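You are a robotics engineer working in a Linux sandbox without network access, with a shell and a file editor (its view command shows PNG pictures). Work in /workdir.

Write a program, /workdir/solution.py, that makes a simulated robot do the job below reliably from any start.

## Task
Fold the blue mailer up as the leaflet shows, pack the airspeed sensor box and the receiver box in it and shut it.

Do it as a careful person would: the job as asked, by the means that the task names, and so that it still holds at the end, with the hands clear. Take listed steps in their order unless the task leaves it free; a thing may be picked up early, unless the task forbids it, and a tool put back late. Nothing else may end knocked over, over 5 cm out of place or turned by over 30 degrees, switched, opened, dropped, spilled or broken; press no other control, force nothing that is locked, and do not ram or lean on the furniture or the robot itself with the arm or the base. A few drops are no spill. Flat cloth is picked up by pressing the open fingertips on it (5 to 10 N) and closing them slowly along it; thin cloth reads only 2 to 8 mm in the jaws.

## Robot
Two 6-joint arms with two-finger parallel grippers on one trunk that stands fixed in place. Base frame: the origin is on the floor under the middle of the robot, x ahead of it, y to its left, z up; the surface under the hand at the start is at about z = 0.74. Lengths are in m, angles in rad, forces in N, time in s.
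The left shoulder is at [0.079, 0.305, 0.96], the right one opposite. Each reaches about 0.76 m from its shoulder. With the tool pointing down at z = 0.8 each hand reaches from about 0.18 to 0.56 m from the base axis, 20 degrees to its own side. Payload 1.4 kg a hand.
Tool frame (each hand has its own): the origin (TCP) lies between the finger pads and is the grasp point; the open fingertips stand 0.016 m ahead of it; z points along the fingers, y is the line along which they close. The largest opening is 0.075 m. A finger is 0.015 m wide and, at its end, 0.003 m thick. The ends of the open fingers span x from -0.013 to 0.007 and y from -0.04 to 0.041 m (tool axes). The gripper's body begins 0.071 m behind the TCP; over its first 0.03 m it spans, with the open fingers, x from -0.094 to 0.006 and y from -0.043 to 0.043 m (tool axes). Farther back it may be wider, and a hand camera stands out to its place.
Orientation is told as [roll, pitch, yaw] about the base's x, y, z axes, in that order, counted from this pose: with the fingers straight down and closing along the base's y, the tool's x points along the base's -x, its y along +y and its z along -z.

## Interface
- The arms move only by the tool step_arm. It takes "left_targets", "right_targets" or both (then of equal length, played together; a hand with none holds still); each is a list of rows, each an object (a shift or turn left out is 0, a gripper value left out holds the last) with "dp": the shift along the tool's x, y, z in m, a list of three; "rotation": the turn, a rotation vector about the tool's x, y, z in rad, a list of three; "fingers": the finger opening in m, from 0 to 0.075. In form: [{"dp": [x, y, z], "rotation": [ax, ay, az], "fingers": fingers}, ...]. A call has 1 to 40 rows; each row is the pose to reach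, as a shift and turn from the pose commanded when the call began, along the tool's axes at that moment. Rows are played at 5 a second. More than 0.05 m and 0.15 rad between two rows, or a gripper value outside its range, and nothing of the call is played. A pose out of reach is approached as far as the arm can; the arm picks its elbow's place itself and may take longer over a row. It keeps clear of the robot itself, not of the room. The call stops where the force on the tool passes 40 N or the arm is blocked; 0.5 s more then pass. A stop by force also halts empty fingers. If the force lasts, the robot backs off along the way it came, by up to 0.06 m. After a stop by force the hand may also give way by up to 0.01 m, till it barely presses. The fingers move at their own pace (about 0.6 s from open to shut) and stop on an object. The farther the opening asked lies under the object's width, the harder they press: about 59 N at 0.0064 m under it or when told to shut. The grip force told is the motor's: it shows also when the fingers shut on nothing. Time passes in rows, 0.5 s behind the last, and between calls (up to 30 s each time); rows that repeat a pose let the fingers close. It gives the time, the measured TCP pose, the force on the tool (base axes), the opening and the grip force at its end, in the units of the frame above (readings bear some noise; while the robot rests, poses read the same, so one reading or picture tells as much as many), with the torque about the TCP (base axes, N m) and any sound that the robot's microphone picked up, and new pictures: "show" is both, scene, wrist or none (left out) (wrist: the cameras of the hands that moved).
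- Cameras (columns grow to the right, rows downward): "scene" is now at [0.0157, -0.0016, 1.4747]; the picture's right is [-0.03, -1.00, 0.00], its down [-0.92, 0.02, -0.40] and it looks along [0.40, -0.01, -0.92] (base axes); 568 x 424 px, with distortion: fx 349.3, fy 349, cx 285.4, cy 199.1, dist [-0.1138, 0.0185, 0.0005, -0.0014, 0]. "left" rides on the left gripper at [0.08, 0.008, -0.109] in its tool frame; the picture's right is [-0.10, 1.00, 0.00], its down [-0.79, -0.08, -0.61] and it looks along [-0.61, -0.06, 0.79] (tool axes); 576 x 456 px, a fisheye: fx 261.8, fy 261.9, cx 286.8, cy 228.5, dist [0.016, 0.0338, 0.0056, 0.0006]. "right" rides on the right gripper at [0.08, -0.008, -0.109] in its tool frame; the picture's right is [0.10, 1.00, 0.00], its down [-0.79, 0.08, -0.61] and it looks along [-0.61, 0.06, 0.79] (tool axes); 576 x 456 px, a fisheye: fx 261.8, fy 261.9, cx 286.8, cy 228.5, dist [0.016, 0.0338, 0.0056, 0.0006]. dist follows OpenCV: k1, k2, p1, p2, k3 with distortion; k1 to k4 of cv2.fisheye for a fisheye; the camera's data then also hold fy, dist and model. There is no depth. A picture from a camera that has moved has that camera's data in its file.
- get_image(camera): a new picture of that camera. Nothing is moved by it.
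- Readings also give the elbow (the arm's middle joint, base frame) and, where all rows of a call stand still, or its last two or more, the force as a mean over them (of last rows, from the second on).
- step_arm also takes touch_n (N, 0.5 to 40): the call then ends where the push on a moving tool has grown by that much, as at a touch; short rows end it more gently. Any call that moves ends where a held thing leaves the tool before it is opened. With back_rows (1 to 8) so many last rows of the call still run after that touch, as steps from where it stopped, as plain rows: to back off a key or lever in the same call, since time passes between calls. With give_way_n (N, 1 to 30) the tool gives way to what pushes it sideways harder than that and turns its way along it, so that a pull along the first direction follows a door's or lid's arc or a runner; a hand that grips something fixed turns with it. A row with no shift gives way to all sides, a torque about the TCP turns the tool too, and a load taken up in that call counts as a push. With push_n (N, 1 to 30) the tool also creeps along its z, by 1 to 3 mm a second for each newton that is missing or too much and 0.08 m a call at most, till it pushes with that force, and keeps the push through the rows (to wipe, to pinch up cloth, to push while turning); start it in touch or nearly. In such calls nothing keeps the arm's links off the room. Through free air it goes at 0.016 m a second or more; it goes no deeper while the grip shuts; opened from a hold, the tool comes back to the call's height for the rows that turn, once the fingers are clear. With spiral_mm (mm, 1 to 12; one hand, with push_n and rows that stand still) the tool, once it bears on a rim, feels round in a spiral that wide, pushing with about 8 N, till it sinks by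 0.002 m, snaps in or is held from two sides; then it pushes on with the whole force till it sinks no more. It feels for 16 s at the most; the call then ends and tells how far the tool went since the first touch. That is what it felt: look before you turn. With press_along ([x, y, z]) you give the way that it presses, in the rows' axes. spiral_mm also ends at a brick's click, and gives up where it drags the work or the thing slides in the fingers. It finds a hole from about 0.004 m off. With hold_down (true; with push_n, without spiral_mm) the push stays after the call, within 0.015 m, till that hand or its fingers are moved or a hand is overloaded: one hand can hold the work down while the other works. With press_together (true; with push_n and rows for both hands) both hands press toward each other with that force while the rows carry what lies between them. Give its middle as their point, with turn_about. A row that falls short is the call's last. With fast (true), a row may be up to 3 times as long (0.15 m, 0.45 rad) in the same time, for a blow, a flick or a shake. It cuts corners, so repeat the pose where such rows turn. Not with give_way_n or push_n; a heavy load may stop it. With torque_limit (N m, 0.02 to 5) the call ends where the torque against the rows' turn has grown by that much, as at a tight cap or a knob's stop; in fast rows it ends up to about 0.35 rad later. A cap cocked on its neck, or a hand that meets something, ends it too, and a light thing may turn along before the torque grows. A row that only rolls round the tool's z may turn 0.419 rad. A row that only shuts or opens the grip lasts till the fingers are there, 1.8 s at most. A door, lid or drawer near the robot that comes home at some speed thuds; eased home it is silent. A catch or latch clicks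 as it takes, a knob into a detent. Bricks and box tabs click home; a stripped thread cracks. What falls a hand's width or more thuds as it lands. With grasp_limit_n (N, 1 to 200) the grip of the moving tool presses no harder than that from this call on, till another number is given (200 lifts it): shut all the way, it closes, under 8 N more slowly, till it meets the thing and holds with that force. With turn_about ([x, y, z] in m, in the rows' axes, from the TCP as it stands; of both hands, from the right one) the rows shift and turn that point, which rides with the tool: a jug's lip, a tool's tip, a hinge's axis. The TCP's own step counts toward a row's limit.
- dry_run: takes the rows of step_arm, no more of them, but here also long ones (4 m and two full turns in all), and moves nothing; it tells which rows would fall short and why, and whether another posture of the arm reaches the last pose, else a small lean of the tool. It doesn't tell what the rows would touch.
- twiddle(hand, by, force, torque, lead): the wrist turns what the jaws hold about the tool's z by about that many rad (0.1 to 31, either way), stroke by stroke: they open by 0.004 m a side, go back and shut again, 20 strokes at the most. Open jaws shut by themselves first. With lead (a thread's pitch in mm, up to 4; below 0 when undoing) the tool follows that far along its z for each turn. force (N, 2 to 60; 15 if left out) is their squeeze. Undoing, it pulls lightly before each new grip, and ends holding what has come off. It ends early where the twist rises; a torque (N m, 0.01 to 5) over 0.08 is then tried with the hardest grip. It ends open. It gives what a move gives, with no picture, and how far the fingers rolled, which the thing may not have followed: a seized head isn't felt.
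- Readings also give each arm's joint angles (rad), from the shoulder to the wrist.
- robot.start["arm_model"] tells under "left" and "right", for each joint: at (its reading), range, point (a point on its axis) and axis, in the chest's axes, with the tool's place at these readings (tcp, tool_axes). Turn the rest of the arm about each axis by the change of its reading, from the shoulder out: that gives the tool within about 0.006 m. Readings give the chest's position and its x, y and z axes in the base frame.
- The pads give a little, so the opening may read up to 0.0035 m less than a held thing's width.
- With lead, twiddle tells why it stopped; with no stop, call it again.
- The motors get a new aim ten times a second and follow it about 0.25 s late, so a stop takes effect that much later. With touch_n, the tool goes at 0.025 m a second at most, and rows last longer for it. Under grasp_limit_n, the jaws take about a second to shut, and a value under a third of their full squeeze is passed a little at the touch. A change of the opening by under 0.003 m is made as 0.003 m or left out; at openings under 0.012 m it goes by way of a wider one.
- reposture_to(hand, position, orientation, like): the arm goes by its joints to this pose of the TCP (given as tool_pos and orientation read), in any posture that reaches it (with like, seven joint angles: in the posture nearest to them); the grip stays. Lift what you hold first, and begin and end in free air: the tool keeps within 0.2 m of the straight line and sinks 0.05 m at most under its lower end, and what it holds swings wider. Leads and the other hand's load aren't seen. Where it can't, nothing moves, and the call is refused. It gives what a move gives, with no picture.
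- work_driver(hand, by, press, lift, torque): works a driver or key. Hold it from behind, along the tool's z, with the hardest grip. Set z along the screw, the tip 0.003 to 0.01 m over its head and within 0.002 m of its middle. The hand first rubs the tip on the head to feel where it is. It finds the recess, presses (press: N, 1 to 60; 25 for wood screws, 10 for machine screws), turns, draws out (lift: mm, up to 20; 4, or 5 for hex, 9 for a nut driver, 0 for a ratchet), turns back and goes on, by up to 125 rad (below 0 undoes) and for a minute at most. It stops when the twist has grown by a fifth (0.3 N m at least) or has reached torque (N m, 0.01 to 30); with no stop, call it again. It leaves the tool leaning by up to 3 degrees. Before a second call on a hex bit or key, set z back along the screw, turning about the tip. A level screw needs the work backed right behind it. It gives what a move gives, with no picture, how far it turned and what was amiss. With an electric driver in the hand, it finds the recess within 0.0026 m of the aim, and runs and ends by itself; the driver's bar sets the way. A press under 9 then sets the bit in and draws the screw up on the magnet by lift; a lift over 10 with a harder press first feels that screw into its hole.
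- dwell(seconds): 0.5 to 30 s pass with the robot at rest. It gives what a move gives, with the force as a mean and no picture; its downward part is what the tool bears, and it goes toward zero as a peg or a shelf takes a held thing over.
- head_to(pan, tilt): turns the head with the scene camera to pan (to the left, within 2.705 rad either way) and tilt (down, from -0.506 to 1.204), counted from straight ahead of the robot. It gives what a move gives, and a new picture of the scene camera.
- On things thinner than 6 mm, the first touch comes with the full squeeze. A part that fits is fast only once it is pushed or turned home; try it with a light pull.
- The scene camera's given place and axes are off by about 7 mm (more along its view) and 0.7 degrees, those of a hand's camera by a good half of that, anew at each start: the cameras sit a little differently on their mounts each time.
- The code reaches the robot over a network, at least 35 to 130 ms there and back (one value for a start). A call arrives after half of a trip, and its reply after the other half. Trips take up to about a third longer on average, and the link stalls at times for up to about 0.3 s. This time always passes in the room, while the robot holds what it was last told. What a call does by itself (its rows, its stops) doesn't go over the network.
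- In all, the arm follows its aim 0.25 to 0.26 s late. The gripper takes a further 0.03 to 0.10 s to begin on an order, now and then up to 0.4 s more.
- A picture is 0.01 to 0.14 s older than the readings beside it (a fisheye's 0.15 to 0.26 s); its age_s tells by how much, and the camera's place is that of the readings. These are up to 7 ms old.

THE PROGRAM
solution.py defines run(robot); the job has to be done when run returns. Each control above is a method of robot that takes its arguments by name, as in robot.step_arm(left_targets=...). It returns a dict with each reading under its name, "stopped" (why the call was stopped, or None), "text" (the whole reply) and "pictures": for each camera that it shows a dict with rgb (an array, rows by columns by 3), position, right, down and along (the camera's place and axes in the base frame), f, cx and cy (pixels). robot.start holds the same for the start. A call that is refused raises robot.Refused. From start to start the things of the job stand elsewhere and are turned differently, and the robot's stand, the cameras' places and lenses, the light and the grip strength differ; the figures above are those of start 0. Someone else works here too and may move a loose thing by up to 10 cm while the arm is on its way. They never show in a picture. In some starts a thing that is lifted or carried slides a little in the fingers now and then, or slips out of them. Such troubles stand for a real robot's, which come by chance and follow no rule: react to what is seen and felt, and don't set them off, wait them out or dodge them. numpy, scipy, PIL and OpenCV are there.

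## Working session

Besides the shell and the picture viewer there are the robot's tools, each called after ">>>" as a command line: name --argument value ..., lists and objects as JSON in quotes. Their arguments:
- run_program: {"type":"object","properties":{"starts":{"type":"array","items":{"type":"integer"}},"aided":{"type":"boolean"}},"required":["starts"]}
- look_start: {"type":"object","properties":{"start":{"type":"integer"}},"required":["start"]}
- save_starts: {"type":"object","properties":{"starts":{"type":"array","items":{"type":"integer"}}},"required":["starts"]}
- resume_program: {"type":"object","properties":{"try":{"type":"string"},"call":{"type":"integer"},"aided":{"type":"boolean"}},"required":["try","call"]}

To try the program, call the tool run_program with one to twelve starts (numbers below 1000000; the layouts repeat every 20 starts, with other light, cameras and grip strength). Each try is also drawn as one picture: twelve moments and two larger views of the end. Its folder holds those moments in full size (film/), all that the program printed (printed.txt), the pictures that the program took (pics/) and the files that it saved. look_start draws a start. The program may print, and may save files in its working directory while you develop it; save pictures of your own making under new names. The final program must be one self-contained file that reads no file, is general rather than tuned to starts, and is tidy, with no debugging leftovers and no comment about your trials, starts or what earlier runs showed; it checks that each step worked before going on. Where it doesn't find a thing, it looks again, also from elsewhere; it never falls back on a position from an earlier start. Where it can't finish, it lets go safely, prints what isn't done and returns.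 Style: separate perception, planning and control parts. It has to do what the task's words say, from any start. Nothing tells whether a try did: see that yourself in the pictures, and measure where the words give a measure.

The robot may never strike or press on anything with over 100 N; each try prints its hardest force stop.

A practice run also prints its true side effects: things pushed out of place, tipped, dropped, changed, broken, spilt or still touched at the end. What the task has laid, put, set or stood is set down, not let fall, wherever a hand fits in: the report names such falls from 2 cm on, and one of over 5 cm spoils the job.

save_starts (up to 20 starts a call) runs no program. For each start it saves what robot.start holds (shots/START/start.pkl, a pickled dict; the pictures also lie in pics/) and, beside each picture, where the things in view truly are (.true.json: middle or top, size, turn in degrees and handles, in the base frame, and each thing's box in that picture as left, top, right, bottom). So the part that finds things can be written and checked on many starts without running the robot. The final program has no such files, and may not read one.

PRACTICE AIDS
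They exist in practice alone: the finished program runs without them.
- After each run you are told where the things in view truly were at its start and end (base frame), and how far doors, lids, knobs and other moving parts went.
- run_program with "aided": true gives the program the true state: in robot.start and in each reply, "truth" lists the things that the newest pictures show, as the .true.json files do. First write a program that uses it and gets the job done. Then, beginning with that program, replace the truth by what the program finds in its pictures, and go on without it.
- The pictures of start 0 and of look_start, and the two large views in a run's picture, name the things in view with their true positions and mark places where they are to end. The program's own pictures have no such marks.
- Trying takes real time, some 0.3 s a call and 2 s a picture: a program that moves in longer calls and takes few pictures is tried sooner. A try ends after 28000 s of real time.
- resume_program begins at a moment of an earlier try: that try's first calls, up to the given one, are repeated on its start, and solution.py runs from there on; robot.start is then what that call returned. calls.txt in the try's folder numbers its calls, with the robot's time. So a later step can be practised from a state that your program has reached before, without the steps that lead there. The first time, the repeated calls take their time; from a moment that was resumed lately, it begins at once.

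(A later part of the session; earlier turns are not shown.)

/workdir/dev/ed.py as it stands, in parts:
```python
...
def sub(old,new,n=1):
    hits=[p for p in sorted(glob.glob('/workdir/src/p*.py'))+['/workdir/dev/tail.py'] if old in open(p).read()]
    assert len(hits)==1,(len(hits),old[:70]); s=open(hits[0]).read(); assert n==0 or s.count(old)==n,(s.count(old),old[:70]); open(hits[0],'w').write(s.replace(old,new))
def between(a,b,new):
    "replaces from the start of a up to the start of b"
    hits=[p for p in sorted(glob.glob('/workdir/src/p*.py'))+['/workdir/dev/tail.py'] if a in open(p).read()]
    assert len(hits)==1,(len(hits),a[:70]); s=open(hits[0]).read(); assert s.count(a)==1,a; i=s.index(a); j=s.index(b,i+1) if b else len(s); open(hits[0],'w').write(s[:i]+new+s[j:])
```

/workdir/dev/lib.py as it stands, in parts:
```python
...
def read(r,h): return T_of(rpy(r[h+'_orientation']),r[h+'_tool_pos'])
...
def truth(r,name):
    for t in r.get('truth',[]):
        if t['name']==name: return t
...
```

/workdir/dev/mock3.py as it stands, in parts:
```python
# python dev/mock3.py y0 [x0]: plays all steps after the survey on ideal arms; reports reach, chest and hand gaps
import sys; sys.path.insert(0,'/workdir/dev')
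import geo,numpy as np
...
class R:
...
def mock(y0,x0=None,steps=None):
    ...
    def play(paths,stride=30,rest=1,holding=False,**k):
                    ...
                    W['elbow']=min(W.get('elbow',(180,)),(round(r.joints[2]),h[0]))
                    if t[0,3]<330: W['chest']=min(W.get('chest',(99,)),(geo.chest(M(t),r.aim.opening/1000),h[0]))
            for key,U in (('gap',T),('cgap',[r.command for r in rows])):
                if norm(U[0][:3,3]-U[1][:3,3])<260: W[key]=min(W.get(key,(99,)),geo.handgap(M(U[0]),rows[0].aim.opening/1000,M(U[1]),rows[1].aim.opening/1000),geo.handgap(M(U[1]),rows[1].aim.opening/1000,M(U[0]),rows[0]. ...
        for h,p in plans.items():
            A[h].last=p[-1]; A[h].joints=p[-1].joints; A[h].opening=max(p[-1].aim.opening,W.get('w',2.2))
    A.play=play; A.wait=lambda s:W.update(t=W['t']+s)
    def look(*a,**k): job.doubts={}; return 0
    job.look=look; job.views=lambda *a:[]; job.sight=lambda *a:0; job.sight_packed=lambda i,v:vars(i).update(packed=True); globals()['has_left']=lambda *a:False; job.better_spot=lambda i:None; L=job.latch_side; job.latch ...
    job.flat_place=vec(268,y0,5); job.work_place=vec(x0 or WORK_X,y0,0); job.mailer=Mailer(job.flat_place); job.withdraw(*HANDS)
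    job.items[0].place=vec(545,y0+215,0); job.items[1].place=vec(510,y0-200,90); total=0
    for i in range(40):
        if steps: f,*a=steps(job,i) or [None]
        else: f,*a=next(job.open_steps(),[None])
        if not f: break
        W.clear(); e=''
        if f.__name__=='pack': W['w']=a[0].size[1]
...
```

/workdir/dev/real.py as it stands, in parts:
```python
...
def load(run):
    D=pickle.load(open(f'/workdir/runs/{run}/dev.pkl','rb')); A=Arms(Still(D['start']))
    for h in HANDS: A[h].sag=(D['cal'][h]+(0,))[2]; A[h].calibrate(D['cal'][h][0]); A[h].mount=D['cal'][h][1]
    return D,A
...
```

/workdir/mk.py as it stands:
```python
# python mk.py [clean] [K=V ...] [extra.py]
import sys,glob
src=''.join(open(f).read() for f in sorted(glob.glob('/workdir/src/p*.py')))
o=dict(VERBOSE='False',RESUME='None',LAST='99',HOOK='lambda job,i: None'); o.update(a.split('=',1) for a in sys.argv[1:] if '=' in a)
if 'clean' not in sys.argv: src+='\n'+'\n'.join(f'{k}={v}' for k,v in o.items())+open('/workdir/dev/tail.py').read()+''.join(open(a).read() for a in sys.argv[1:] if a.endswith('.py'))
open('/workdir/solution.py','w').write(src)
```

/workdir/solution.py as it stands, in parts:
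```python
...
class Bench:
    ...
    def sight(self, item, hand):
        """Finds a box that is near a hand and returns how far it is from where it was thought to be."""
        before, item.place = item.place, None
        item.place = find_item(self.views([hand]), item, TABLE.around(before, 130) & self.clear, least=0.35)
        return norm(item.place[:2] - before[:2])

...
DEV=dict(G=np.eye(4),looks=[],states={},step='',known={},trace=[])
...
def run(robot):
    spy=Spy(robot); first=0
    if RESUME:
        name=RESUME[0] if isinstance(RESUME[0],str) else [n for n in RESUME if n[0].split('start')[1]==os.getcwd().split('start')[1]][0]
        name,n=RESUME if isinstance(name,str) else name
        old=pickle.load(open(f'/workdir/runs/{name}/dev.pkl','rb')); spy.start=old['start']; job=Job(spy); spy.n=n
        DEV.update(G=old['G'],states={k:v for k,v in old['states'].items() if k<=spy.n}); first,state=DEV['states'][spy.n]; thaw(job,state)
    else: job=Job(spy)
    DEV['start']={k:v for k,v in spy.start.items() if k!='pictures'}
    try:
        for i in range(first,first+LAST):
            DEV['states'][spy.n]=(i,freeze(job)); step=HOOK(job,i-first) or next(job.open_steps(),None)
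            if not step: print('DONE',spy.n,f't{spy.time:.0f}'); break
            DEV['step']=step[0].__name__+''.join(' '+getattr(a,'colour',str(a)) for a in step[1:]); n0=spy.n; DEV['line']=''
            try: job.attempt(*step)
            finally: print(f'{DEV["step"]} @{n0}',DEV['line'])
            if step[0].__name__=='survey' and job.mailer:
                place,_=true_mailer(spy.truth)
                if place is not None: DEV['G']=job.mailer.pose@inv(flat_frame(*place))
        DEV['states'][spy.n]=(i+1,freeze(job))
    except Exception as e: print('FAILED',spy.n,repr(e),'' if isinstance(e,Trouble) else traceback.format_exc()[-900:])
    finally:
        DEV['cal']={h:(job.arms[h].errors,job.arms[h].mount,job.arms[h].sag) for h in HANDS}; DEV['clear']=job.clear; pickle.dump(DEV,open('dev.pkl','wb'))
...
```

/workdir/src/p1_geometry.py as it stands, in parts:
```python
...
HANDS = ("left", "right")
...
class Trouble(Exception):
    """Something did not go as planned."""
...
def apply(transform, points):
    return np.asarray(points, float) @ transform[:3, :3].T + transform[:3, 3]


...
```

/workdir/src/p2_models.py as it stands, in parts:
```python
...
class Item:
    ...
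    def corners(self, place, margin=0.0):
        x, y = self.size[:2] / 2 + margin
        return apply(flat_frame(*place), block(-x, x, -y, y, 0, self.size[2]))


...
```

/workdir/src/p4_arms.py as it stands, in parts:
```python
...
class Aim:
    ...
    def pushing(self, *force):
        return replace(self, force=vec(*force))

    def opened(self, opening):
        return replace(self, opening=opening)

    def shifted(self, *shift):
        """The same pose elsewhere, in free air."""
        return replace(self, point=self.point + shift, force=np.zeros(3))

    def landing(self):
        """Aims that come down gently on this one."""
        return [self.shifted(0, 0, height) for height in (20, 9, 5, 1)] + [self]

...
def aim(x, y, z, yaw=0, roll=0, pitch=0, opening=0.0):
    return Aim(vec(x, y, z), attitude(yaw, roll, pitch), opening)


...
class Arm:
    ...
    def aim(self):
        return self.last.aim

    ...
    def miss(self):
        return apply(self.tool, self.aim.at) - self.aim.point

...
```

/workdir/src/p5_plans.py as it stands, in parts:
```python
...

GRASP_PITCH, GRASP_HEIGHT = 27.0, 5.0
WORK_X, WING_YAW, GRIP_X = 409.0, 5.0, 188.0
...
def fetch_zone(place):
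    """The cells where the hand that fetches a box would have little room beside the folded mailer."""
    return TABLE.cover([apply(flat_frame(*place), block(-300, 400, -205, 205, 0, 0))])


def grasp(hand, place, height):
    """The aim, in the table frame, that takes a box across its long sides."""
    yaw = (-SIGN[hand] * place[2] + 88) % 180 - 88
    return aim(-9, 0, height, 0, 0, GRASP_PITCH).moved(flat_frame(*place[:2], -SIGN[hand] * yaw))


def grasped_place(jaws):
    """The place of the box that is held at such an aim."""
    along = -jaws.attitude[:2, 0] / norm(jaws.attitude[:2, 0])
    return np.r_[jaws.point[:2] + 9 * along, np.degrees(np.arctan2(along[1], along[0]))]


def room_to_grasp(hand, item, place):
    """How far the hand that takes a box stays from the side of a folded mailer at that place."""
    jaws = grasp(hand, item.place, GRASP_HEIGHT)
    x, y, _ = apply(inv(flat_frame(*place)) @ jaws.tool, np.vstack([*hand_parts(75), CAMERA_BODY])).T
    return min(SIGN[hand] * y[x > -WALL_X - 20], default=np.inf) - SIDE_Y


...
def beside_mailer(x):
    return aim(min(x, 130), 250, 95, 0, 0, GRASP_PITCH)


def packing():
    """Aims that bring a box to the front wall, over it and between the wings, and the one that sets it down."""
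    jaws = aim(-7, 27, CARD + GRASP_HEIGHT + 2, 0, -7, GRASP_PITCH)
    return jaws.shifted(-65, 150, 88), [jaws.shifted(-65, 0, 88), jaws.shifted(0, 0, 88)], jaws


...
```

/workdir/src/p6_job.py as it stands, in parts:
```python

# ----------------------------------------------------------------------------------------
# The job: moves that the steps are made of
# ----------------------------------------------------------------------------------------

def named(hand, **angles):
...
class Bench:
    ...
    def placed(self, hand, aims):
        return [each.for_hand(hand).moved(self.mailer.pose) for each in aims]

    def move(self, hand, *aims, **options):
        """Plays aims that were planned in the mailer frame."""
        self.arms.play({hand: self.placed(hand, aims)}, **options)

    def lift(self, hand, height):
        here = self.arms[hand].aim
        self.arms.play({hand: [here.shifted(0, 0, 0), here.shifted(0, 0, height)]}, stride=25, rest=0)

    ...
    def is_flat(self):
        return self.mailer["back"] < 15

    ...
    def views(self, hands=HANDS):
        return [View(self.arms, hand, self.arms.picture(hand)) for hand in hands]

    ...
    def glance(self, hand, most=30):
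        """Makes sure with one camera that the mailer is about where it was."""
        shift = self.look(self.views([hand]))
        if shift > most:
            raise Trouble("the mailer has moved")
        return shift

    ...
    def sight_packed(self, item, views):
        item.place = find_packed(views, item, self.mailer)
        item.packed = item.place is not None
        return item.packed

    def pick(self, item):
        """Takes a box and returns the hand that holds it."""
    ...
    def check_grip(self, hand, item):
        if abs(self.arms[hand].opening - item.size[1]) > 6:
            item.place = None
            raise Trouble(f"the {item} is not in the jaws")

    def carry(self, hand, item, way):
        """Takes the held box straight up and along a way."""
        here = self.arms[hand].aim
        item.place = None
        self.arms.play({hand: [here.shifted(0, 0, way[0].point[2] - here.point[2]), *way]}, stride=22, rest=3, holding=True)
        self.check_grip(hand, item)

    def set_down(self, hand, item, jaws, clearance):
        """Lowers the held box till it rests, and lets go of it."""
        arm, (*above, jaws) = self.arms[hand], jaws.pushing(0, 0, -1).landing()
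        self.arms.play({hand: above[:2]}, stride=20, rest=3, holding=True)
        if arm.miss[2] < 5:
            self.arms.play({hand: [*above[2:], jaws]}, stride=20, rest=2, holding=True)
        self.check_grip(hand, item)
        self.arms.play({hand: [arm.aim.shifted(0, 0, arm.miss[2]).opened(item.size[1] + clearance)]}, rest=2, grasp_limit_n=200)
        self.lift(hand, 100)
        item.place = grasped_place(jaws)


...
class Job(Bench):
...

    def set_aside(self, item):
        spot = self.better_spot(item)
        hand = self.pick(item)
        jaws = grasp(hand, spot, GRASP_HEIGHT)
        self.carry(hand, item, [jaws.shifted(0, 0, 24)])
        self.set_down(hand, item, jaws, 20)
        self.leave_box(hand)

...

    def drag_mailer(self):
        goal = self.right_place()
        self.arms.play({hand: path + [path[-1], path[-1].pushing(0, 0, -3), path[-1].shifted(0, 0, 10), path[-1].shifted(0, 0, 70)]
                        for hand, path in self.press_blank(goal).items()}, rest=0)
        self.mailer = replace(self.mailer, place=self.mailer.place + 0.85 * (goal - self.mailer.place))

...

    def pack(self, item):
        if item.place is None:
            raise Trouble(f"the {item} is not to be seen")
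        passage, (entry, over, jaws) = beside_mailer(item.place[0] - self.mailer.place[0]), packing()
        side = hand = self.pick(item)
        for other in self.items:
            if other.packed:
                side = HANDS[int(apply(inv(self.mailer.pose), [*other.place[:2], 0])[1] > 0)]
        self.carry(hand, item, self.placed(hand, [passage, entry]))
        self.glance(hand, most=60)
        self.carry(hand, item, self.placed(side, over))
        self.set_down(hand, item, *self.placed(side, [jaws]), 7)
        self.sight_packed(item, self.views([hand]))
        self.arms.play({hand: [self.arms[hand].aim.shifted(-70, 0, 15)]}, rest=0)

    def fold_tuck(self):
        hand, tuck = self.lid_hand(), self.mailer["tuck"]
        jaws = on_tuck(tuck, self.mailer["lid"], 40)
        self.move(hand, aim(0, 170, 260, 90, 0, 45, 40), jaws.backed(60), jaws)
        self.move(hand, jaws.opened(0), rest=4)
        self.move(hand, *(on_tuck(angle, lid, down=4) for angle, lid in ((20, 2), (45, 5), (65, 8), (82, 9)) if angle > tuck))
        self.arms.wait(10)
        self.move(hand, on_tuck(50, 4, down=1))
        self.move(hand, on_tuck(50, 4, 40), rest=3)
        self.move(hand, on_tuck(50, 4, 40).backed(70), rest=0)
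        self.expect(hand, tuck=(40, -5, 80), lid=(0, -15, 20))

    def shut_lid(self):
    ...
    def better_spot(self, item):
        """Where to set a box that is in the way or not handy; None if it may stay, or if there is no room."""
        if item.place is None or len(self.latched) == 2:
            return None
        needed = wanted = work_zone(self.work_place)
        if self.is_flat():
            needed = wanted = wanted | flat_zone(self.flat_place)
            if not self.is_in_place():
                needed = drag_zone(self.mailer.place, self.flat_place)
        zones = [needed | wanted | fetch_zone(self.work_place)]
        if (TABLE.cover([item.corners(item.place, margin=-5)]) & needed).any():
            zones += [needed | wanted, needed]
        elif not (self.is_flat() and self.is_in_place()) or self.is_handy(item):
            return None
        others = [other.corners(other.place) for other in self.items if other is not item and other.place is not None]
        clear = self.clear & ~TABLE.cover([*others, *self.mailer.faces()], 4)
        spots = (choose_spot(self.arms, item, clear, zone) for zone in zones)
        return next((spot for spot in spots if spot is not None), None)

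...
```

```bash
cd /workdir && cat > tmp/e2.py <<'E'
import sys; sys.path.insert(0,'/workdir/dev')
from ed import *
sub("GRASP_PITCH, GRASP_HEIGHT = 27.0, 5.0","GRASP_PITCH, GRASP_HEIGHT, GRASP_OFFSET = 27.0, 5.0, 13.0")
sub("aim(-9, 0, height, 0, 0, GRASP_PITCH)","aim(-GRASP_OFFSET, 0, height, 0, 0, GRASP_PITCH)")
sub("jaws.point[:2] + 9 * along","jaws.point[:2] + GRASP_OFFSET * along")
between("    def set_down(self, hand, item, jaws, clearance):","\n\n# ----------------------------------------------------------------------------------------\n# The job: its steps",'''    def lower(self, hand, item, jaws):
        """Lowers the held box till it rests."""
        arm, aims = self.arms[hand], jaws.pushing(0, 0, -1).landing()
        self.arms.play({hand: aims[:2]}, stride=20, rest=3, holding=True)
        if norm(arm.miss) > 20:
            raise Trouble(f"the {item} does not go down")
        if arm.miss[2] < 5:
            self.arms.play({hand: aims[2:]}, stride=20, rest=2, holding=True)
        self.check_grip(hand, item)

    def release(self, hand, item, clearance):
        arm = self.arms[hand]
        self.arms.play({hand: [arm.aim.shifted(0, 0, arm.miss[2]).opened(item.size[1] + clearance)]}, rest=2, grasp_limit_n=200)
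        self.lift(hand, 100)

    def set_down(self, hand, item, spot, way=()):
        """Carries the held box along a way to a spot on the table and leaves it there."""
        jaws = grasp(hand, spot, GRASP_HEIGHT)
        self.carry(hand, item, [*way, jaws.shifted(0, 0, 24 if self.is_flat() or not way else 90)])
        self.lower(hand, item, jaws)
        self.release(hand, item, 20)
        item.place = spot
        self.leave_box(hand)

    def leave_box(self, hand):
        if not self.is_flat():
            self.move(hand, beside_mailer(-20).opened(75), rest=0)
''')
between("    def set_aside(self, item):","    def drag_mailer(self):",'''    def set_aside(self, item):
        spot = self.better_spot(item)
        self.set_down(self.pick(item), item, spot)

''')
between("    def pack(self, item):","    def fold_tuck(self):",'''    def pack(self, item):
        """Sets a box in the mailer; if that is not where it was, the box goes back on the table."""
        if item.place is None:
            raise Trouble(f"the {item} is not to be seen")
        passage, (entry, over, jaws) = beside_mailer(item.place[0] - self.mailer.place[0]), packing()
        side = hand = self.pick(item)
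        for other in self.items:
            if other.packed:
                side = HANDS[int(apply(inv(self.mailer.pose), [*other.place[:2], 0])[1] > 0)]
        origin, way = item.place, self.placed(hand, [passage, entry])
        self.carry(hand, item, way)
        try:
            self.glance(hand)
            way += self.placed(side, over)
            self.carry(hand, item, way[2:])
            self.glance(hand, most=10)
            self.lower(hand, item, *self.placed(side, [jaws]))
            self.glance(hand, most=10)
        except Trouble:
            spot = self.free_spot(replace(item, place=origin), [fetch_zone(self.mailer.place) | fetch_zone(self.work_place)])
            self.set_down(hand, item, origin if spot is None else spot, way[::-1])
            raise
        self.release(hand, item, 7)
        self.sight_packed(item, self.views([hand]))
        self.arms.play({hand: [self.arms[hand].aim.shifted(-70, 0, 15)]}, rest=0)

''')
sub('''            return None
        others = [other.corners(other.place) for other in self.items if other is not item and other.place is not None]
''','''            return None
        return self.free_spot(item, zones)

    def free_spot(self, item, zones):
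        """A place for a box outside the first of the zones that leaves room for it, or None."""
        others = [other.corners(other.place) for other in self.items if other.name != item.name and other.place is not None]
''')
between("def grasped_place(jaws):","def room_to_grasp","")
E
python tmp/e2.py && sed -n '/def pack(self/,/def fold_tuck/p' src/p6_job.py | head -5; cat dev/ed.py; python mk.py "RESUME=('108_start45',383)" VERBOSE=True && python dev/mock3.py 0
```

```text
    def pack(self, item):
        """Sets a box in the mailer; if that is not where it was, the box goes back on the table."""
        if item.place is None:
            raise Trouble(f"the {item} is not to be seen")
        passage, (entry, over, jaws) = beside_mailer(item.place[0] - self.mailer.place[0]), packing()
import glob
def sub(old,new,n=1):
    hits=[p for p in sorted(glob.glob('/workdir/src/p*.py'))+['/workdir/dev/tail.py'] if old in open(p).read()]
    assert len(hits)==1,(len(hits),old[:70]); s=open(hits[0]).read(); assert n==0 or s.count(old)==n,(s.count(old),old[:70]); open(hits[0],'w').write(s.replace(old,new))
def between(a,b,new):
    "replaces from the start of a up to the start of b"
    hits=[p for p in sorted(glob.glob('/workdir/src/p*.py'))+['/workdir/dev/tail.py'] if a in open(p).read()]
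    assert len(hits)==1,(len(hits),a[:70]); s=open(hits[0]).read(); assert s.count(a)==1,a; i=s.index(a); j=s.index(b,i+1) if b else len(s); open(hits[0],'w').write(s[:i]+new+s[j:])
0.0 0 pry_wing [] {'gap': (22, 'root-', 'root-')} 
0.0 2 fold_front_wall [] {'gap': (18, 'fin-', 'root-')} 
0.0 6 fold_side ['left'] {'gap': (19, 'body', 'root+'), 'cgap': (27, 'body', 'root-')} 
0.0 7 fold_side ['right'] {'gap': (19, 'body', 'root-'), 'cgap': (27, 'body', 'root+')} 
0.0 8 fold_wing ['left'] {'gap': (17, 'tip+', 'body')} 
0.0 9 fold_wing ['right'] {'gap': (17, 'tip-', 'body')} Traceback (most recent call last):
  File "/workdir/dev/mock3.py", line 42, in <module>
    for y in sys.argv[1].split(','): mock(float(y),float(sys.argv[2]) if len(sys.argv)>2 else None)
                                     ~~~~^^^^^^^^^^^^^^^^^^^^^^^^^^^^^^^^^^^^^^^^^^^^^^^^^^^^^^^^^^
  File "/workdir/dev/mock3.py", line 35, in mock
    try: f(*a); job.take_stock()
         ~^^^^
  File "/workdir/src/p6_job.py", line 535, in pack
    side = HANDS[int(apply(inv(self.mailer.pose), [*other.place[:2], 0])[1] > 0)]
                                                    ~~~~~~~~~~~^^^^
TypeError: 'NoneType' object is not subscriptable
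```

```bash
cd /workdir && python - <<'E'
import sys; sys.path.insert(0,'/workdir/dev')
from ed import *
sub("jaws.shifted(0, 0, 24 if self.is_flat() or not way else 90)","jaws.shifted(0, 0, 24)")
E
sed -i 's/vars(i).update(packed=True)/vars(i).update(packed=True,place=job.mailer.place+[0,27,0])/' dev/mock3.py dev/mock4.py; python mk.py "RESUME=('108_start45',383)" VERBOSE=True && python dev/mock3.py 0 | tail -4
```

```text
0.0 9 fold_wing ['right'] {'gap': (17, 'tip-', 'body')} 
0.0 12 fold_tuck [] {'lean': (9, 'l')} 
0.0 13 shut_lid [] {'elbow': (49, 'l')} 
time 928
```

>>> resume_program --try "108_start45" --call 383 --aided true

```text
start 45: the program ran to its end; ended at 1065 s after 139 calls; force stops 0; side effects: none; picture: runs/109_start45/film.png
truly, at the start (base frame, m): blue mailer middle [0.263, 0.073, 0.741], turned -114.0 degrees; airspeed sensor box middle [0.463, 0.262, 0.749], turned -119.0 degrees; blue mailer inside top [0.267, 0.071, 0.743], turned -114.0 degrees; receiver box middle [0.35, -0.213, 0.749], turned 40.0 degrees; blue mailer right back ear middle [0.295, -0.067, 0.741], turned to 0.0 degrees (shut 90.0, open 0.0); blue mailer right outer wall middle [0.212, -0.041, 0.741], turned to -0.0 degrees (shut 90.0, open 0.0); blue mailer right wall top middle [0.198, -0.073, 0.741], turned to 0.0 degrees (shut 90.0, open 0.0); blue mailer right inner wall middle [0.184, -0.104, 0.741], turned to 0.0 degrees (shut 90.0, open 0.0); blue mailer left outer wall middle [0.315, 0.187, 0.741], turned to -0.0 degrees (shut 90.0, open 0.0); blue mailer right lid wing middle [0.38, -0.095, 0.741], turned to 0.0 degrees (shut 90.0, open 0.0); blue mailer left wall top middle [0.329, 0.219, 0.741], turned to 0.0 degrees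 (shut 90.0, open 0.0); blue mailer back wall middle [0.344, 0.037, 0.741], turned to -0.0 degrees (shut 90.0, open 0.0); blue mailer left front ear middle [0.232, 0.213, 0.741], turned to -0.0 degrees (shut 90.0, open 0.0); blue mailer left inner wall middle [0.343, 0.25, 0.741], turned to 0.0 degrees (shut 90.0, open 0.0); blue mailer right front ear middle [0.137, 0.004, 0.741], turned to -0.0 degrees (shut 90.0, open 0.0); blue mailer left back ear middle [0.39, 0.142, 0.741], turned to 0.0 degrees (shut 90.0, open 0.0)
truly, at the end (base frame, m): blue mailer right wall top middle [0.415, -0.073, 0.805], turned to 80.5 degrees (shut 90.0, open 0.0); blue mailer left wall top middle [0.419, 0.107, 0.805], turned to 80.3 degrees (shut 90.0, open 0.0); blue mailer right outer wall middle [0.415, -0.076, 0.773], turned to 89.6 degrees (shut 90.0, open 0.0); blue mailer right inner wall middle [0.416, -0.069, 0.775], turned to 98.8 degrees (shut 90.0, open 0.0); blue mailer left outer wall middle [0.419, 0.111, 0.773], turned to 89.6 degrees (shut 90.0, open 0.0); blue mailer left inner wall middle [0.419, 0.104, 0.775], turned to 99.0 degrees (shut 90.0, open 0.0); blue mailer lid middle [0.418, 0.017, 0.802], turned to 91.2 degrees (shut 90.0, open 0.0); blue mailer front wall middle [0.36, 0.018, 0.773], turned to 89.2 degrees (shut 90.0, open 0.0); battery pack middle [0.307, -0.365, 0.75], turned -86.0 degrees; trailing edge strip middle [0.317, 0.412, 0.76], turned 0.0 degrees; autopilot middle [0.412, -0.365, 0.748], turned -180.0 degrees; satellite antenna middle [0.502, -0.365, 0.773], turned -90.0 degrees; antenna holder middle [0.502, -0.365, 0.75], turned -90.0 degrees; leading edge strip middle [0.317, 0.475, 0.765], turned 0.0 degrees; strip holder middle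 [0.317, 0.48, 0.75], turned -90.0 degrees; spruce stringer middle [0.317, 0.522, 0.758], turned 0.0 degrees
truly, parts that move: blue mailer right back ear turns from 90 (shut) to 0 (open) degrees: 0 at the start, -13.6 to 157.1 on the way, 89.5 at the end; blue mailer right outer wall turns from 90 (shut) to 0 (open) degrees: -0 at the start, -9.7 to 90.5 on the way, 89.6 at the end; blue mailer right wall top turns from 90 (shut) to 0 (open) degrees: 0 at the start, -0.2 to 99 on the way, 80.5 at the end; blue mailer right inner wall turns from 90 (shut) to 0 (open) degrees: 0 at the start, 0 to 106.6 on the way, 98.8 at the end; blue mailer left outer wall turns from 90 (shut) to 0 (open) degrees: -0 at the start, -0 to 90.9 on the way, 89.6 at the end; blue mailer right lid wing turns from 90 (shut) to 0 (open) degrees: 0 at the start, 0 to 164.4 on the way, 98.4 at the end; blue mailer left wall top turns from 90 (shut) to 0 (open) degrees: 0 at the start, 0 to 92.2 on the way, 80.3 at the end; blue mailer back wall turns from 90 (shut) to 0 (open) degrees: -0 at the start, -0 to 91.2 on the way, 91.2 at the end
  !! 390 ['stopped in row 6 (right hand): the held thing left the tool; the commanded pose is now the measured one']
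pack (receiver box): stopped in row 6 (right hand): the held thing left the tool; the commanded pose is now the measured one
  look 403 
pack yellow @383 (416 12 1) lW=96 L=-1 rW=99 T=-1
  !! 425 ['stopped in row 7 (right hand): the held thing left the tool; the commanded pose is now the measured one']
pack (receiver box): stopped in row 7 (right hand): the held thing left the tool; the commanded pose is now the measured one
  look 438 
pack yellow @418 (416 12 1) lW=96 L=-1 rW=99 T=-1
  look 461 
  look 463 
  look 466 
  look 477 
pack yellow @453 (416 13 1) 
  look 491 
fold_tuck @477 (423 9 -1) L=5 T=38
  look 494 
  look 506 
shift_mailer @491 (410 19 -0) 
  look 509 
  look 522 
shut_lid @506 (417 19 -1) L=91 T=88
DONE 522 t1064
```

```bash
cd /workdir && cat > tmp/t10.py <<'E'
import sys; exec(open('/workdir/dev/real.py').read())
for run in sys.argv[1:]:
  for d in sorted(glob.glob(f'/workdir/runs/{run}*')):
    D=pickle.load(open(d+'/dev.pkl','rb')); o=[]
    for t in D['trace']:
        if not t['step'].startswith(('pack','set_aside')): continue
        n='airspeed sensor box' if 'white' in t['step'] else 'receiver box'
        for h,v in t['hands'].items():
            it=t['items'].get(n)
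            if it and 35<v[3]<52 and v[4]>2 and v[0][2]>20:
                c=apply(D['G'],1000*np.array(it['centre'])-740*Z); tip=apply(v[6],16*Z)
                o.append(f"{t['n']}{n[0]} dz{c[2]-tip[2]:.0f} r{norm(c[:2]-tip[:2]):.0f} t{it.get('tilt',0):.0f} g{v[4]:.0f} w{v[3]:.1f}")
    print(d[-11:],' | '.join(o))
E
python tmp/t10.py 108 109 | cut -c1-330; python dev/tr.py 109_start45 383 470 | grep -v "l\[" | cut -c1-150
```

```text
108_start27 54a dz2 r8 t7 g13 w48.4 | 67r dz2 r2 t9 g10 w42.7 | 370a dz7 r9 t8 g9 w47.3 | 372a dz4 r8 t8 g8 w47.3 | 392r dz8 r6 t8 g8 w41.4 | 394r dz6 r4 t8 g8 w41.4
108_start29 54a dz5 r10 t1 g7 w47.4 | 67r dz6 r3 t1 g13 w41.0 | 375a dz5 r8 t8 g9 w47.4 | 377a dz2 r6 t8 g9 w47.4 | 397r dz7 r8 t7 g12 w41.3 | 399r dz5 r8 t8 g13 w41.3
108_start36 54r dz5 r11 t0 g7 w41.5 | 357a dz7 r9 t8 g12 w47.0 | 359a dz3 r8 t8 g12 w47.0 | 379r dz5 r7 t7 g13 w41.2 | 381r dz3 r6 t7 g13 w41.2
108_start39 54r dz5 r8 t0 g13 w41.1 | 355a dz5 r10 t7 g13 w47.3 | 357a dz4 r8 t7 g12 w47.3 | 377r dz5 r9 t7 g13 w41.1 | 379r dz3 r8 t8 g13 w41.1
108_start40 54a dz5 r2 t1 g9 w47.5 | 67r dz3 r9 t1 g7 w42.2 | 373a dz7 r5 t7 g8 w47.5 | 375a dz4 r4 t8 g8 w47.5 | 395r dz4 r8 t7 g14 w41.3 | 397r dz1 r6 t7 g14 w41.3
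108_start41 74a dz4 r6 t1 g13 w46.7 | 87r dz4 r10 t0 g14 w41.0 | 389a dz6 r7 t7 g13 w46.7 | 391a dz3 r6 t7 g12 w46.7 | 411r dz3 r8 t8 g13 w41.0 | 413r dz1 r6 t8 g13 w41.0
108_start42 48r dz5 r10 t1 g10 w41.8 | 350a dz4 r8 t7 g12 w47.0 | 352a dz2 r7 t8 g12 w47.0 | 402r dz6 r11 t7 g13 w41.2 | 404r dz4 r10 t8 g12 w41.2
108_start43 54a dz7 r6 t0 g7 w47.5 | 67r dz5 r7 t0 g8 w41.3 | 369a dz3 r7 t8 g8 w47.3 | 371a dz1 r6 t9 g7 w47.3 | 391r dz4 r8 t7 g13 w41.0 | 393r dz3 r7 t7 g12 w41.0
108_start44 48a dz3 r10 t1 g8 w47.4 | 61r dz5 r10 t0 g10 w41.5 | 368a dz5 r7 t7 g14 w47.1 | 370a dz4 r7 t8 g13 w47.1 | 390r dz6 r8 t7 g13 w40.9 | 392r dz3 r7 t7 g13 w40.9
108_start45 42r dz4 r13 t0 g6 w41.8 | 67a dz7 r7 t0 g7 w47.3 | 368a dz7 r9 t7 g12 w47.2 | 370a dz3 r8 t8 g12 w47.2 | 390r dz-6 r7 t26 g7 w41.4 | 392r dz-7 r4 t25 g7 w41.4
108_start46 60a dz5 r3 t1 g13 w47.0 | 363a dz6 r4 t7 g12 w47.0 | 365a dz3 r2 t7 g13 w47.0 | 385r dz7 r6 t7 g12 w41.2 | 387r dz5 r6 t8 g12 w41.2
108_start47 54a dz2 r3 t7 g9 w48.5 | 67r dz2 r2 t9 g8 w42.2 | 398a dz6 r10 t7 g14 w46.9 | 400a dz4 r8 t8 g13 w46.9 | 420r dz8 r9 t8 g13 w41.3 | 422r dz5 r8 t8 g13 w41.3
109_start45 460r dz4 r11 t7 g12 w41.2 | 462r dz2 r9 t7 g12 w41.2
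-- pack yellow
384 t846 r[540 -236 95] m[-1 -1 -0] w75 | (418 14 1.1)  lP=80 lW=96 lFE=90 lO=90 lI=99 lBE=90 rW=99 rBE=90 rP=80 B=89 F=89
385 t848 r[523 -228 75] m[-2 -1 -4] w75 |   rO=90
387 t851 r[526 -227 5] m[-0 -1 -1] w62 |   rI=99
389 t854 r[526 -227 5] m[1 -1 -2] w42 g10 |   
391 t859 r[533 -228 97] m[-0 0 -0] w32 |   
392 t860 r[512 -227 137] m[-1 1 -1] w32 |   
393 t862 r[491 -227 177] m[-2 0 -3] w32 |   
394 t863 r[491 -227 177] m[-2 0 -3] w32 |   
419 t893 r[534 -236 95] m[1 -1 1] w75 |   
420 t894 r[517 -227 75] m[-0 -2 -2] w75 |   
422 t897 r[520 -227 5] m[-1 -0 -0] w62 |   
424 t900 r[520 -227 5] m[-1 -1 -1] w41 g8 |   
426 t905 r[528 -231 94] m[-0 -0 -0] w31 |   
427 t906 r[507 -230 134] m[-0 0 -1] w31 |   
428 t908 r[487 -230 175] m[-1 -1 -1] w31 |   
429 t909 r[487 -230 175] m[-1 -1 -1] w31 |   
454 t939 r[518 -236 95] m[1 1 2] w75 |   
455 t940 r[501 -227 75] m[-0 -1 -3] w75 |   
457 t943 r[503 -227 5] m[0 -0 1] w62 |   
459 t946 r[503 -227 5] m[-0 -1 -1] w41 g12 |   
460 t951 r[347 -166 98] m[-1 -2 -2] w41 g12 |   
462 t954 r[411 -14 98] m[-0 -0 -1] w41 g12 |   
464 t957 r[411 -15 19] m[-1 -3 -1] w41 g12 |   
465 t958 r[411 -15 10] m[-1 -1 2] f[0 0 -1] w41 g12 |   
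467 t960 r[411 -15 11] m[-0 -2 1] w49 |   
468 t962 r[411 -15 111] m[1 -1 -2] w49 |   
470 t963 r[341 -15 126] m[-1 -0 -2] w49 |   
```

```bash
cd /workdir && cat > tmp/x1.py <<'E'

def lifts(job):
    global GRASP_OFFSET, GRASP_HEIGHT
    item=job.items[1]; hand='right'; arm=job.arms[hand]; spy=job.arms.robot
    def rep(tag):
        job.views([hand]); it=spy.truth.get('receiver box')
        if not it: return tag+' none'
        c=apply(DEV['G'],1000*np.array(it['centre'])-740*Z); tip=apply(arm.tool,16*Z)
        return f"{tag} dz{c[2]-tip[2]:.0f} dx{c[0]-tip[0]:.0f} t{it.get('tilt',0):.0f} w{arm.opening:.1f}"
    for off,h,f in SETS:
        GRASP_OFFSET,GRASP_HEIGHT=off,h; o=[]
        try:
            job.arms.play({hand:[grasp(hand,item.place,75).opened(75)]},rest=3); job.sight(item,hand)
            jaws=grasp(hand,item.place,h).opened(62); job.arms.play({hand:[jaws.shifted(0,0,30),*jaws.landing()]},rest=2)
            job.arms.play({hand:[jaws.opened(0)]},rest=4,grasp_limit_n=f); o.append(rep(f"g{spy.last['right_finger_force']:.0f}")); jaws=jaws.opened(0)
            for d in ((0,0,25),(0,0,40),(-80,-20,40),(0,0,40),(0,0,20)):
                job.arms.play({hand:[jaws.shifted(*d)]},stride=22,rest=3,holding=True); o.append(rep('>'))
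            job.lower(hand,item,jaws); job.release(hand,item,20)
        except Trouble as t:
            o.append(rep(str(t)[:30])); job.arms.play({hand:[arm.aim.shifted(0,0,30).opened(75)]},grasp_limit_n=200)
        print((off,h,f),' '.join(o))
SETS=[(9,5,10),(9,5,10),(1,2.5,10),(1,2.5,10),(1,2.5,10),(1,2.5,10),(9,5,20),(9,5,20),(9,5,20),(9,5,10),(9,5,10),(1,2.5,10)]
E
python mk.py "RESUME=('108_start45',383)" LAST=1 "HOOK=lambda job,i: (lifts,job)" tmp/x1.py; sed -i "s/getattr(a,'colour',str(a)) for a in step/getattr(a,'colour',str(a)[:9]) for a in step/" solution.py
```

```text
(no output)
```

>>> resume_program --try "108_start45" --call 383 --aided true

```text
start 45: the program ran to its end; ended at 1132 s after 235 calls; force stops 0; side effects: none; picture: runs/110_start45/film.png
truly, at the start (base frame, m): blue mailer middle [0.263, 0.073, 0.741], turned -114.0 degrees; airspeed sensor box middle [0.463, 0.262, 0.749], turned -119.0 degrees; blue mailer inside top [0.267, 0.071, 0.743], turned -114.0 degrees; receiver box middle [0.35, -0.213, 0.749], turned 40.0 degrees; blue mailer right back ear middle [0.295, -0.067, 0.741], turned to 0.0 degrees (shut 90.0, open 0.0); blue mailer right outer wall middle [0.212, -0.041, 0.741], turned to -0.0 degrees (shut 90.0, open 0.0); blue mailer right wall top middle [0.198, -0.073, 0.741], turned to 0.0 degrees (shut 90.0, open 0.0); blue mailer right inner wall middle [0.184, -0.104, 0.741], turned to 0.0 degrees (shut 90.0, open 0.0); blue mailer left outer wall middle [0.315, 0.187, 0.741], turned to -0.0 degrees (shut 90.0, open 0.0); blue mailer right lid wing middle [0.38, -0.095, 0.741], turned to 0.0 degrees (shut 90.0, open 0.0); blue mailer left wall top middle [0.329, 0.219, 0.741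], turned to 0.0 degrees (shut 90.0, open 0.0); blue mailer back wall middle [0.344, 0.037, 0.741], turned to -0.0 degrees (shut 90.0, open 0.0); blue mailer left front ear middle [0.232, 0.213, 0.741], turned to -0.0 degrees (shut 90.0, open 0.0); blue mailer left inner wall middle [0.343, 0.25, 0.741], turned to 0.0 degrees (shut 90.0, open 0.0); blue mailer right front ear middle [0.137, 0.004, 0.741], turned to -0.0 degrees (shut 90.0, open 0.0); blue mailer left back ear middle [0.39, 0.142, 0.741], turned to 0.0 degrees (shut 90.0, open 0.0)
truly, at the end (base frame, m): blue mailer middle [0.417, 0.012, 0.741], turned -89.0 degrees; airspeed sensor box middle [0.416, 0.042, 0.752], turned 180.0 degrees; blue mailer inside top [0.421, 0.012, 0.743], turned -89.0 degrees; receiver box middle [0.523, -0.239, 0.749], turned 3.0 degrees; blue mailer left wall top middle [0.415, 0.102, 0.805], turned to 80.3 degrees (shut 90.0, open 0.0); blue mailer right wall top middle [0.418, -0.079, 0.805], turned to 80.4 degrees (shut 90.0, open 0.0); blue mailer left lid wing middle [0.452, 0.092, 0.861], turned to 96.5 degrees (shut 90.0, open 0.0); blue mailer right lid wing middle [0.454, -0.066, 0.861], turned to 98.6 degrees (shut 90.0, open 0.0); blue mailer left outer wall middle [0.415, 0.105, 0.773], turned to 89.6 degrees (shut 90.0, open 0.0); blue mailer right outer wall middle [0.418, -0.082, 0.773], turned to 89.6 degrees (shut 90.0, open 0.0); blue mailer left inner wall middle [0.415, 0.098, 0.775], turned to 99.0 degrees (shut 90.0, open 0.0); blue mailer right inner wall middle [0.418, -0.075, 0.775], turned to 98.9 degrees (shut 90.0, open 0.0); blue mailer front wall middle [0.36, 0.011, 0.773], turned to 89.5 degrees (shut 90.0, open 0.0); blue mailer lid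 middle [0.476, 0.013, 0.859], turned to -1.3 degrees (shut 90.0, open 0.0); blue mailer tuck flap middle [0.479, 0.013, 0.942], turned to -1.0 degrees (shut 90.0, open 0.0); blue mailer back wall middle [0.474, 0.013, 0.773], turned to 89.3 degrees (shut 90.0, open 0.0)
truly, parts that move: blue mailer right back ear turns from 90 (shut) to 0 (open) degrees: 0 at the start, 0 to 0 on the way, 0 at the end; blue mailer right outer wall turns from 90 (shut) to 0 (open) degrees: -0 at the start, -0 to 89.6 on the way, 89.6 at the end; blue mailer right wall top turns from 90 (shut) to 0 (open) degrees: 0 at the start, 0 to 80.4 on the way, 80.4 at the end; blue mailer right inner wall turns from 90 (shut) to 0 (open) degrees: 0 at the start, 0 to 98.9 on the way, 98.9 at the end; blue mailer left outer wall turns from 90 (shut) to 0 (open) degrees: -0 at the start, -0 to 89.6 on the way, 89.6 at the end; blue mailer right lid wing turns from 90 (shut) to 0 (open) degrees: 0 at the start, 0 to 98.6 on the way, 98.6 at the end; blue mailer left wall top turns from 90 (shut) to 0 (open) degrees: 0 at the start, 0 to 80.3 on the way, 80.3 at the end; blue mailer back wall turns from 90 (shut) to 0 (open) degrees: -0 at the start, -0 to 89.3 on the way, 89.3 at the end
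(9, 5, 10) g13 dz6 dx6 t0 w41.0 > dz5 dx7 t1 w41.0 > dz5 dx7 t1 w41.0 > dz5 dx7 t1 w41.0 > dz5 dx7 t1 w41.0 > dz5 dx6 t1 w41.0
(9, 5, 10) g12 dz5 dx8 t0 w41.2 > dz5 dx8 t0 w41.2 > dz5 dx8 t0 w41.2 > dz5 dx9 t0 w41.2 > dz5 dx8 t0 w41.2 > dz5 dx9 t0 w41.2
(1, 2.5, 10) g12 dz5 dx1 t0 w41.0 > dz4 dx1 t1 w41.0 > dz5 dx1 t1 w41.0 > dz6 dx1 t0 w41.0 > dz5 dx1 t1 w41.0 > dz5 dx2 t1 w41.0
(1, 2.5, 10) g12 dz5 dx1 t0 w41.2 > dz5 dx2 t1 w41.2 > dz5 dx1 t1 w41.2 > dz6 dx1 t1 w41.2 > dz5 dx2 t0 w41.2 > dz5 dx1 t0 w41.2
(1, 2.5, 10) g13 dz6 dx-1 t0 w41.0 > dz6 dx-1 t0 w41.0 > dz5 dx-0 t0 w41.0 > dz6 dx-0 t0 w41.0 > dz5 dx0 t1 w41.0 > dz5 dx0 t1 w41.0
(1, 2.5, 10) g13 dz6 dx1 t0 w41.0 > dz5 dx1 t1 w41.0 > dz5 dx1 t1 w41.0 > dz5 dx2 t1 w41.0 > dz6 dx2 t1 w41.0 > dz6 dx2 t1 w41.0
(9, 5, 20) g16 dz5 dx9 t0 w40.9 > dz5 dx10 t1 w40.9 > dz5 dx9 t1 w40.9 > dz6 dx9 t0 w40.9 > dz5 dx9 t1 w40.9 > dz6 dx9 t1 w40.9
(9, 5, 20) g17 dz5 dx10 t0 w41.0 > dz5 dx10 t0 w41.0 > dz5 dx10 t0 w41.0 > dz5 dx10 t0 w41.0 > dz5 dx10 t0 w41.0 > dz5 dx10 t0 w41.0
(9, 5, 20) g16 dz5 dx8 t0 w40.9 > dz5 dx9 t1 w40.9 > dz5 dx8 t0 w40.9 > dz6 dx8 t1 w40.9 > dz5 dx9 t1 w40.9 > dz6 dx9 t1 w40.9
(9, 5, 10) g13 dz5 dx10 t0 w41.4 > dz5 dx10 t0 w41.4 > dz5 dx10 t0 w41.4 > dz6 dx10 t0 w41.4 > dz6 dx10 t0 w41.4 > dz5 dx10 t0 w41.4
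(9, 5, 10) g12 dz6 dx8 t0 w41.6 > dz5 dx8 t0 w41.6 > dz5 dx8 t0 w41.6 > dz5 dx8 t0 w41.6 > dz6 dx9 t1 w41.6 > dz5 dx8 t1 w41.6
(1, 2.5, 10) g13 dz6 dx1 t0 w41.0 > dz6 dx1 t1 w41.0 > dz5 dx1 t1 w41.0 > dz6 dx1 t0 w41.0 > dz6 dx1 t0 w41.0 > dz5 dx1 t0 w41.0
lifts <<run_pat @383 (416 12 1)
```

```bash
cd /workdir && sed -i 's/for d in ((0,0,25),(0,0,40),(-80,-20,40),(0,0,40),(0,0,20)):/for d in ((0,0,90),(-150,0,90),(0,0,90),(0,0,20)):/; s/^SETS=.*/SETS=[(13,5,10),(13,5,10),(13,5,6),(13,5,6),(1,2.5,6),(1,2.5,6),(13,5,20),(13,5,20),(13,5,20),(13,5,10),(13,5,10),(1,2.5,10),(13,5,30),(13,5,30)]/' tmp/x1.py; python mk.py "RESUME=('108_start45',383)" LAST=1 "HOOK=lambda job,i: (lifts,job)" tmp/x1.py
```

```text
(no output)
```

>>> resume_program --try "108_start45" --call 383 --aided true

```text
start 45: the program ran to its end; ended at 1189 s after 245 calls; force stops 0; side effects: none; picture: runs/111_start45/film.png
truly, at the start (base frame, m): blue mailer middle [0.263, 0.073, 0.741], turned -114.0 degrees; airspeed sensor box middle [0.463, 0.262, 0.749], turned -119.0 degrees; blue mailer inside top [0.267, 0.071, 0.743], turned -114.0 degrees; receiver box middle [0.35, -0.213, 0.749], turned 40.0 degrees; blue mailer right back ear middle [0.295, -0.067, 0.741], turned to 0.0 degrees (shut 90.0, open 0.0); blue mailer right outer wall middle [0.212, -0.041, 0.741], turned to -0.0 degrees (shut 90.0, open 0.0); blue mailer right wall top middle [0.198, -0.073, 0.741], turned to 0.0 degrees (shut 90.0, open 0.0); blue mailer right inner wall middle [0.184, -0.104, 0.741], turned to 0.0 degrees (shut 90.0, open 0.0); blue mailer left outer wall middle [0.315, 0.187, 0.741], turned to -0.0 degrees (shut 90.0, open 0.0); blue mailer right lid wing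 middle [0.38, -0.095, 0.741], turned to 0.0 degrees (shut 90.0, open 0.0); blue mailer left wall top middle [0.329, 0.219, 0.741], turned to 0.0 degrees (shut 90.0, open 0.0); blue mailer back wall middle [0.344, 0.037, 0.741], turned to -0.0 degrees (shut 90.0, open 0.0); blue mailer left front ear middle [0.232, 0.213, 0.741], turned to -0.0 degrees (shut 90.0, open 0.0); blue mailer left inner wall middle [0.343, 0.25, 0.741], turned to 0.0 degrees (shut 90.0, open 0.0); blue mailer right front ear middle [0.137, 0.004, 0.741], turned to -0.0 degrees (shut 90.0, open 0.0); blue mailer left back ear middle [0.39, 0.142, 0.741], turned to 0.0 degrees (shut 90.0, open 0.0)
truly, at the end (base frame, m): blue mailer middle [0.417, 0.012, 0.741], turned -89.0 degrees; airspeed sensor box middle [0.416, 0.042, 0.752], turned 180.0 degrees; blue mailer inside top [0.421, 0.012, 0.743], turned -89.0 degrees; receiver box middle [0.527, -0.234, 0.749], turned 12.0 degrees; blue mailer right wall top middle [0.418, -0.079, 0.805], turned to 80.4 degrees (shut 90.0, open 0.0); blue mailer left wall top middle [0.415, 0.102, 0.805], turned to 80.3 degrees (shut 90.0, open 0.0); blue mailer left lid wing middle [0.452, 0.092, 0.861], turned to 96.5 degrees (shut 90.0, open 0.0); blue mailer right lid wing middle [0.454, -0.066, 0.861], turned to 98.6 degrees (shut 90.0, open 0.0); blue mailer right outer wall middle [0.418, -0.082, 0.773], turned to 89.6 degrees (shut 90.0, open 0.0); blue mailer left outer wall middle [0.415, 0.105, 0.773], turned to 89.6 degrees (shut 90.0, open 0.0); blue mailer right inner wall middle [0.418, -0.075, 0.775], turned to 98.9 degrees (shut 90.0, open 0.0); blue mailer left inner wall middle [0.415, 0.098, 0.775], turned to 99.0 degrees (shut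 90.0, open 0.0); blue mailer front wall middle [0.36, 0.011, 0.773], turned to 89.5 degrees (shut 90.0, open 0.0); blue mailer lid middle [0.476, 0.013, 0.859], turned to -1.3 degrees (shut 90.0, open 0.0); blue mailer tuck flap middle [0.479, 0.013, 0.942], turned to -1.0 degrees (shut 90.0, open 0.0); blue mailer back wall middle [0.474, 0.013, 0.773], turned to 89.3 degrees (shut 90.0, open 0.0)
truly, parts that move: blue mailer right back ear turns from 90 (shut) to 0 (open) degrees: 0 at the start, 0 to 0 on the way, 0 at the end; blue mailer right outer wall turns from 90 (shut) to 0 (open) degrees: -0 at the start, -0 to 89.6 on the way, 89.6 at the end; blue mailer right wall top turns from 90 (shut) to 0 (open) degrees: 0 at the start, 0 to 80.4 on the way, 80.4 at the end; blue mailer right inner wall turns from 90 (shut) to 0 (open) degrees: 0 at the start, 0 to 98.9 on the way, 98.9 at the end; blue mailer left outer wall turns from 90 (shut) to 0 (open) degrees: -0 at the start, -0 to 89.6 on the way, 89.6 at the end; blue mailer right lid wing turns from 90 (shut) to 0 (open) degrees: 0 at the start, 0 to 98.6 on the way, 98.6 at the end; blue mailer left wall top turns from 90 (shut) to 0 (open) degrees: 0 at the start, 0 to 80.3 on the way, 80.3 at the end; blue mailer back wall turns from 90 (shut) to 0 (open) degrees: -0 at the start, -0 to 89.3 on the way, 89.3 at the end
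(13, 5, 10) g8 dz6 dx14 t0 w41.6 > dz5 dx13 t0 w41.6 > dz5 dx13 t0 w41.6 > dz5 dx13 t0 w41.6 > dz5 dx13 t0 w41.6
(13, 5, 10) g11 dz5 dx14 t0 w41.6 > dz5 dx14 t0 w41.6 > dz6 dx14 t0 w41.6 > dz3 dx14 t4 w41.2 > dz4 dx14 t4 w41.2
(13, 5, 6) g7 dz5 dx13 t0 w41.6 > dz5 dx12 t0 w41.6 > dz6 dx13 t0 w41.6 > dz5 dx12 t0 w41.6 > dz5 dx12 t0 w41.6
(13, 5, 6) g9 dz5 dx14 t0 w41.2 > dz4 dx13 t0 w41.2 > dz5 dx14 t0 w41.2 > dz5 dx14 t0 w41.2 > dz5 dx14 t0 w41.2
(1, 2.5, 6) g7 dz6 dx-1 t0 w41.6 > dz5 dx-1 t1 w41.6 > dz6 dx0 t1 w41.6 > dz5 dx-1 t1 w41.6 > dz5 dx-0 t1 w41.6
(1, 2.5, 6) g7 dz5 dx1 t0 w41.6 > dz5 dx0 t1 w41.6 > dz6 dx1 t0 w41.6 > dz5 dx1 t0 w41.6 > dz6 dx0 t1 w41.6
(13, 5, 20) g16 dz5 dx16 t0 w40.9 > dz5 dx15 t0 w40.9 > dz5 dx16 t0 w40.9 > dz5 dx15 t0 w40.9 > dz5 dx16 t0 w40.9
(13, 5, 20) g16 dz6 dx13 t0 w40.9 > dz5 dx13 t0 w40.9 > dz6 dx14 t0 w40.9 > dz6 dx13 t0 w40.9 > dz5 dx13 t0 w40.9
(13, 5, 20) g16 dz5 dx14 t0 w40.9 > dz5 dx13 t0 w40.9 > dz6 dx14 t0 w40.9 > dz5 dx13 t0 w40.9 > dz4 dx14 t2 w40.9
(13, 5, 10) g13 dz5 dx12 t0 w41.0 > dz4 dx13 t3 w41.2 > dz5 dx12 t2 w41.2 > dz4 dx13 t3 w41.2 > dz4 dx12 t3 w41.2
(13, 5, 10) g13 dz6 dx12 t0 w41.0 > dz4 dx12 t0 w41.0 > dz6 dx13 t0 w41.0 > dz5 dx13 t0 w41.0 > dz5 dx13 t0 w41.0
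(1, 2.5, 10) g12 dz6 dx-1 t0 w41.0 > dz5 dx-1 t1 w41.0 > dz6 dx-1 t1 w41.0 > dz3 dx-1 t0 w41.2 > dz3 dx-2 t0 w41.2
(13, 5, 30) g26 dz5 dx13 t0 w40.5 > dz5 dx14 t0 w40.5 > dz5 dx13 t0 w40.5 > dz5 dx14 t0 w40.5 > dz5 dx13 t0 w40.5
(13, 5, 30) g27 dz6 dx14 t0 w40.5 > dz5 dx14 t0 w40.5 > dz6 dx14 t0 w40.5 > dz5 dx14 t0 w40.5 > dz5 dx13 t0 w40.5
lifts <<run_path>.Job object at 0x7faa501e23c0> @383 (416 12 1)
```

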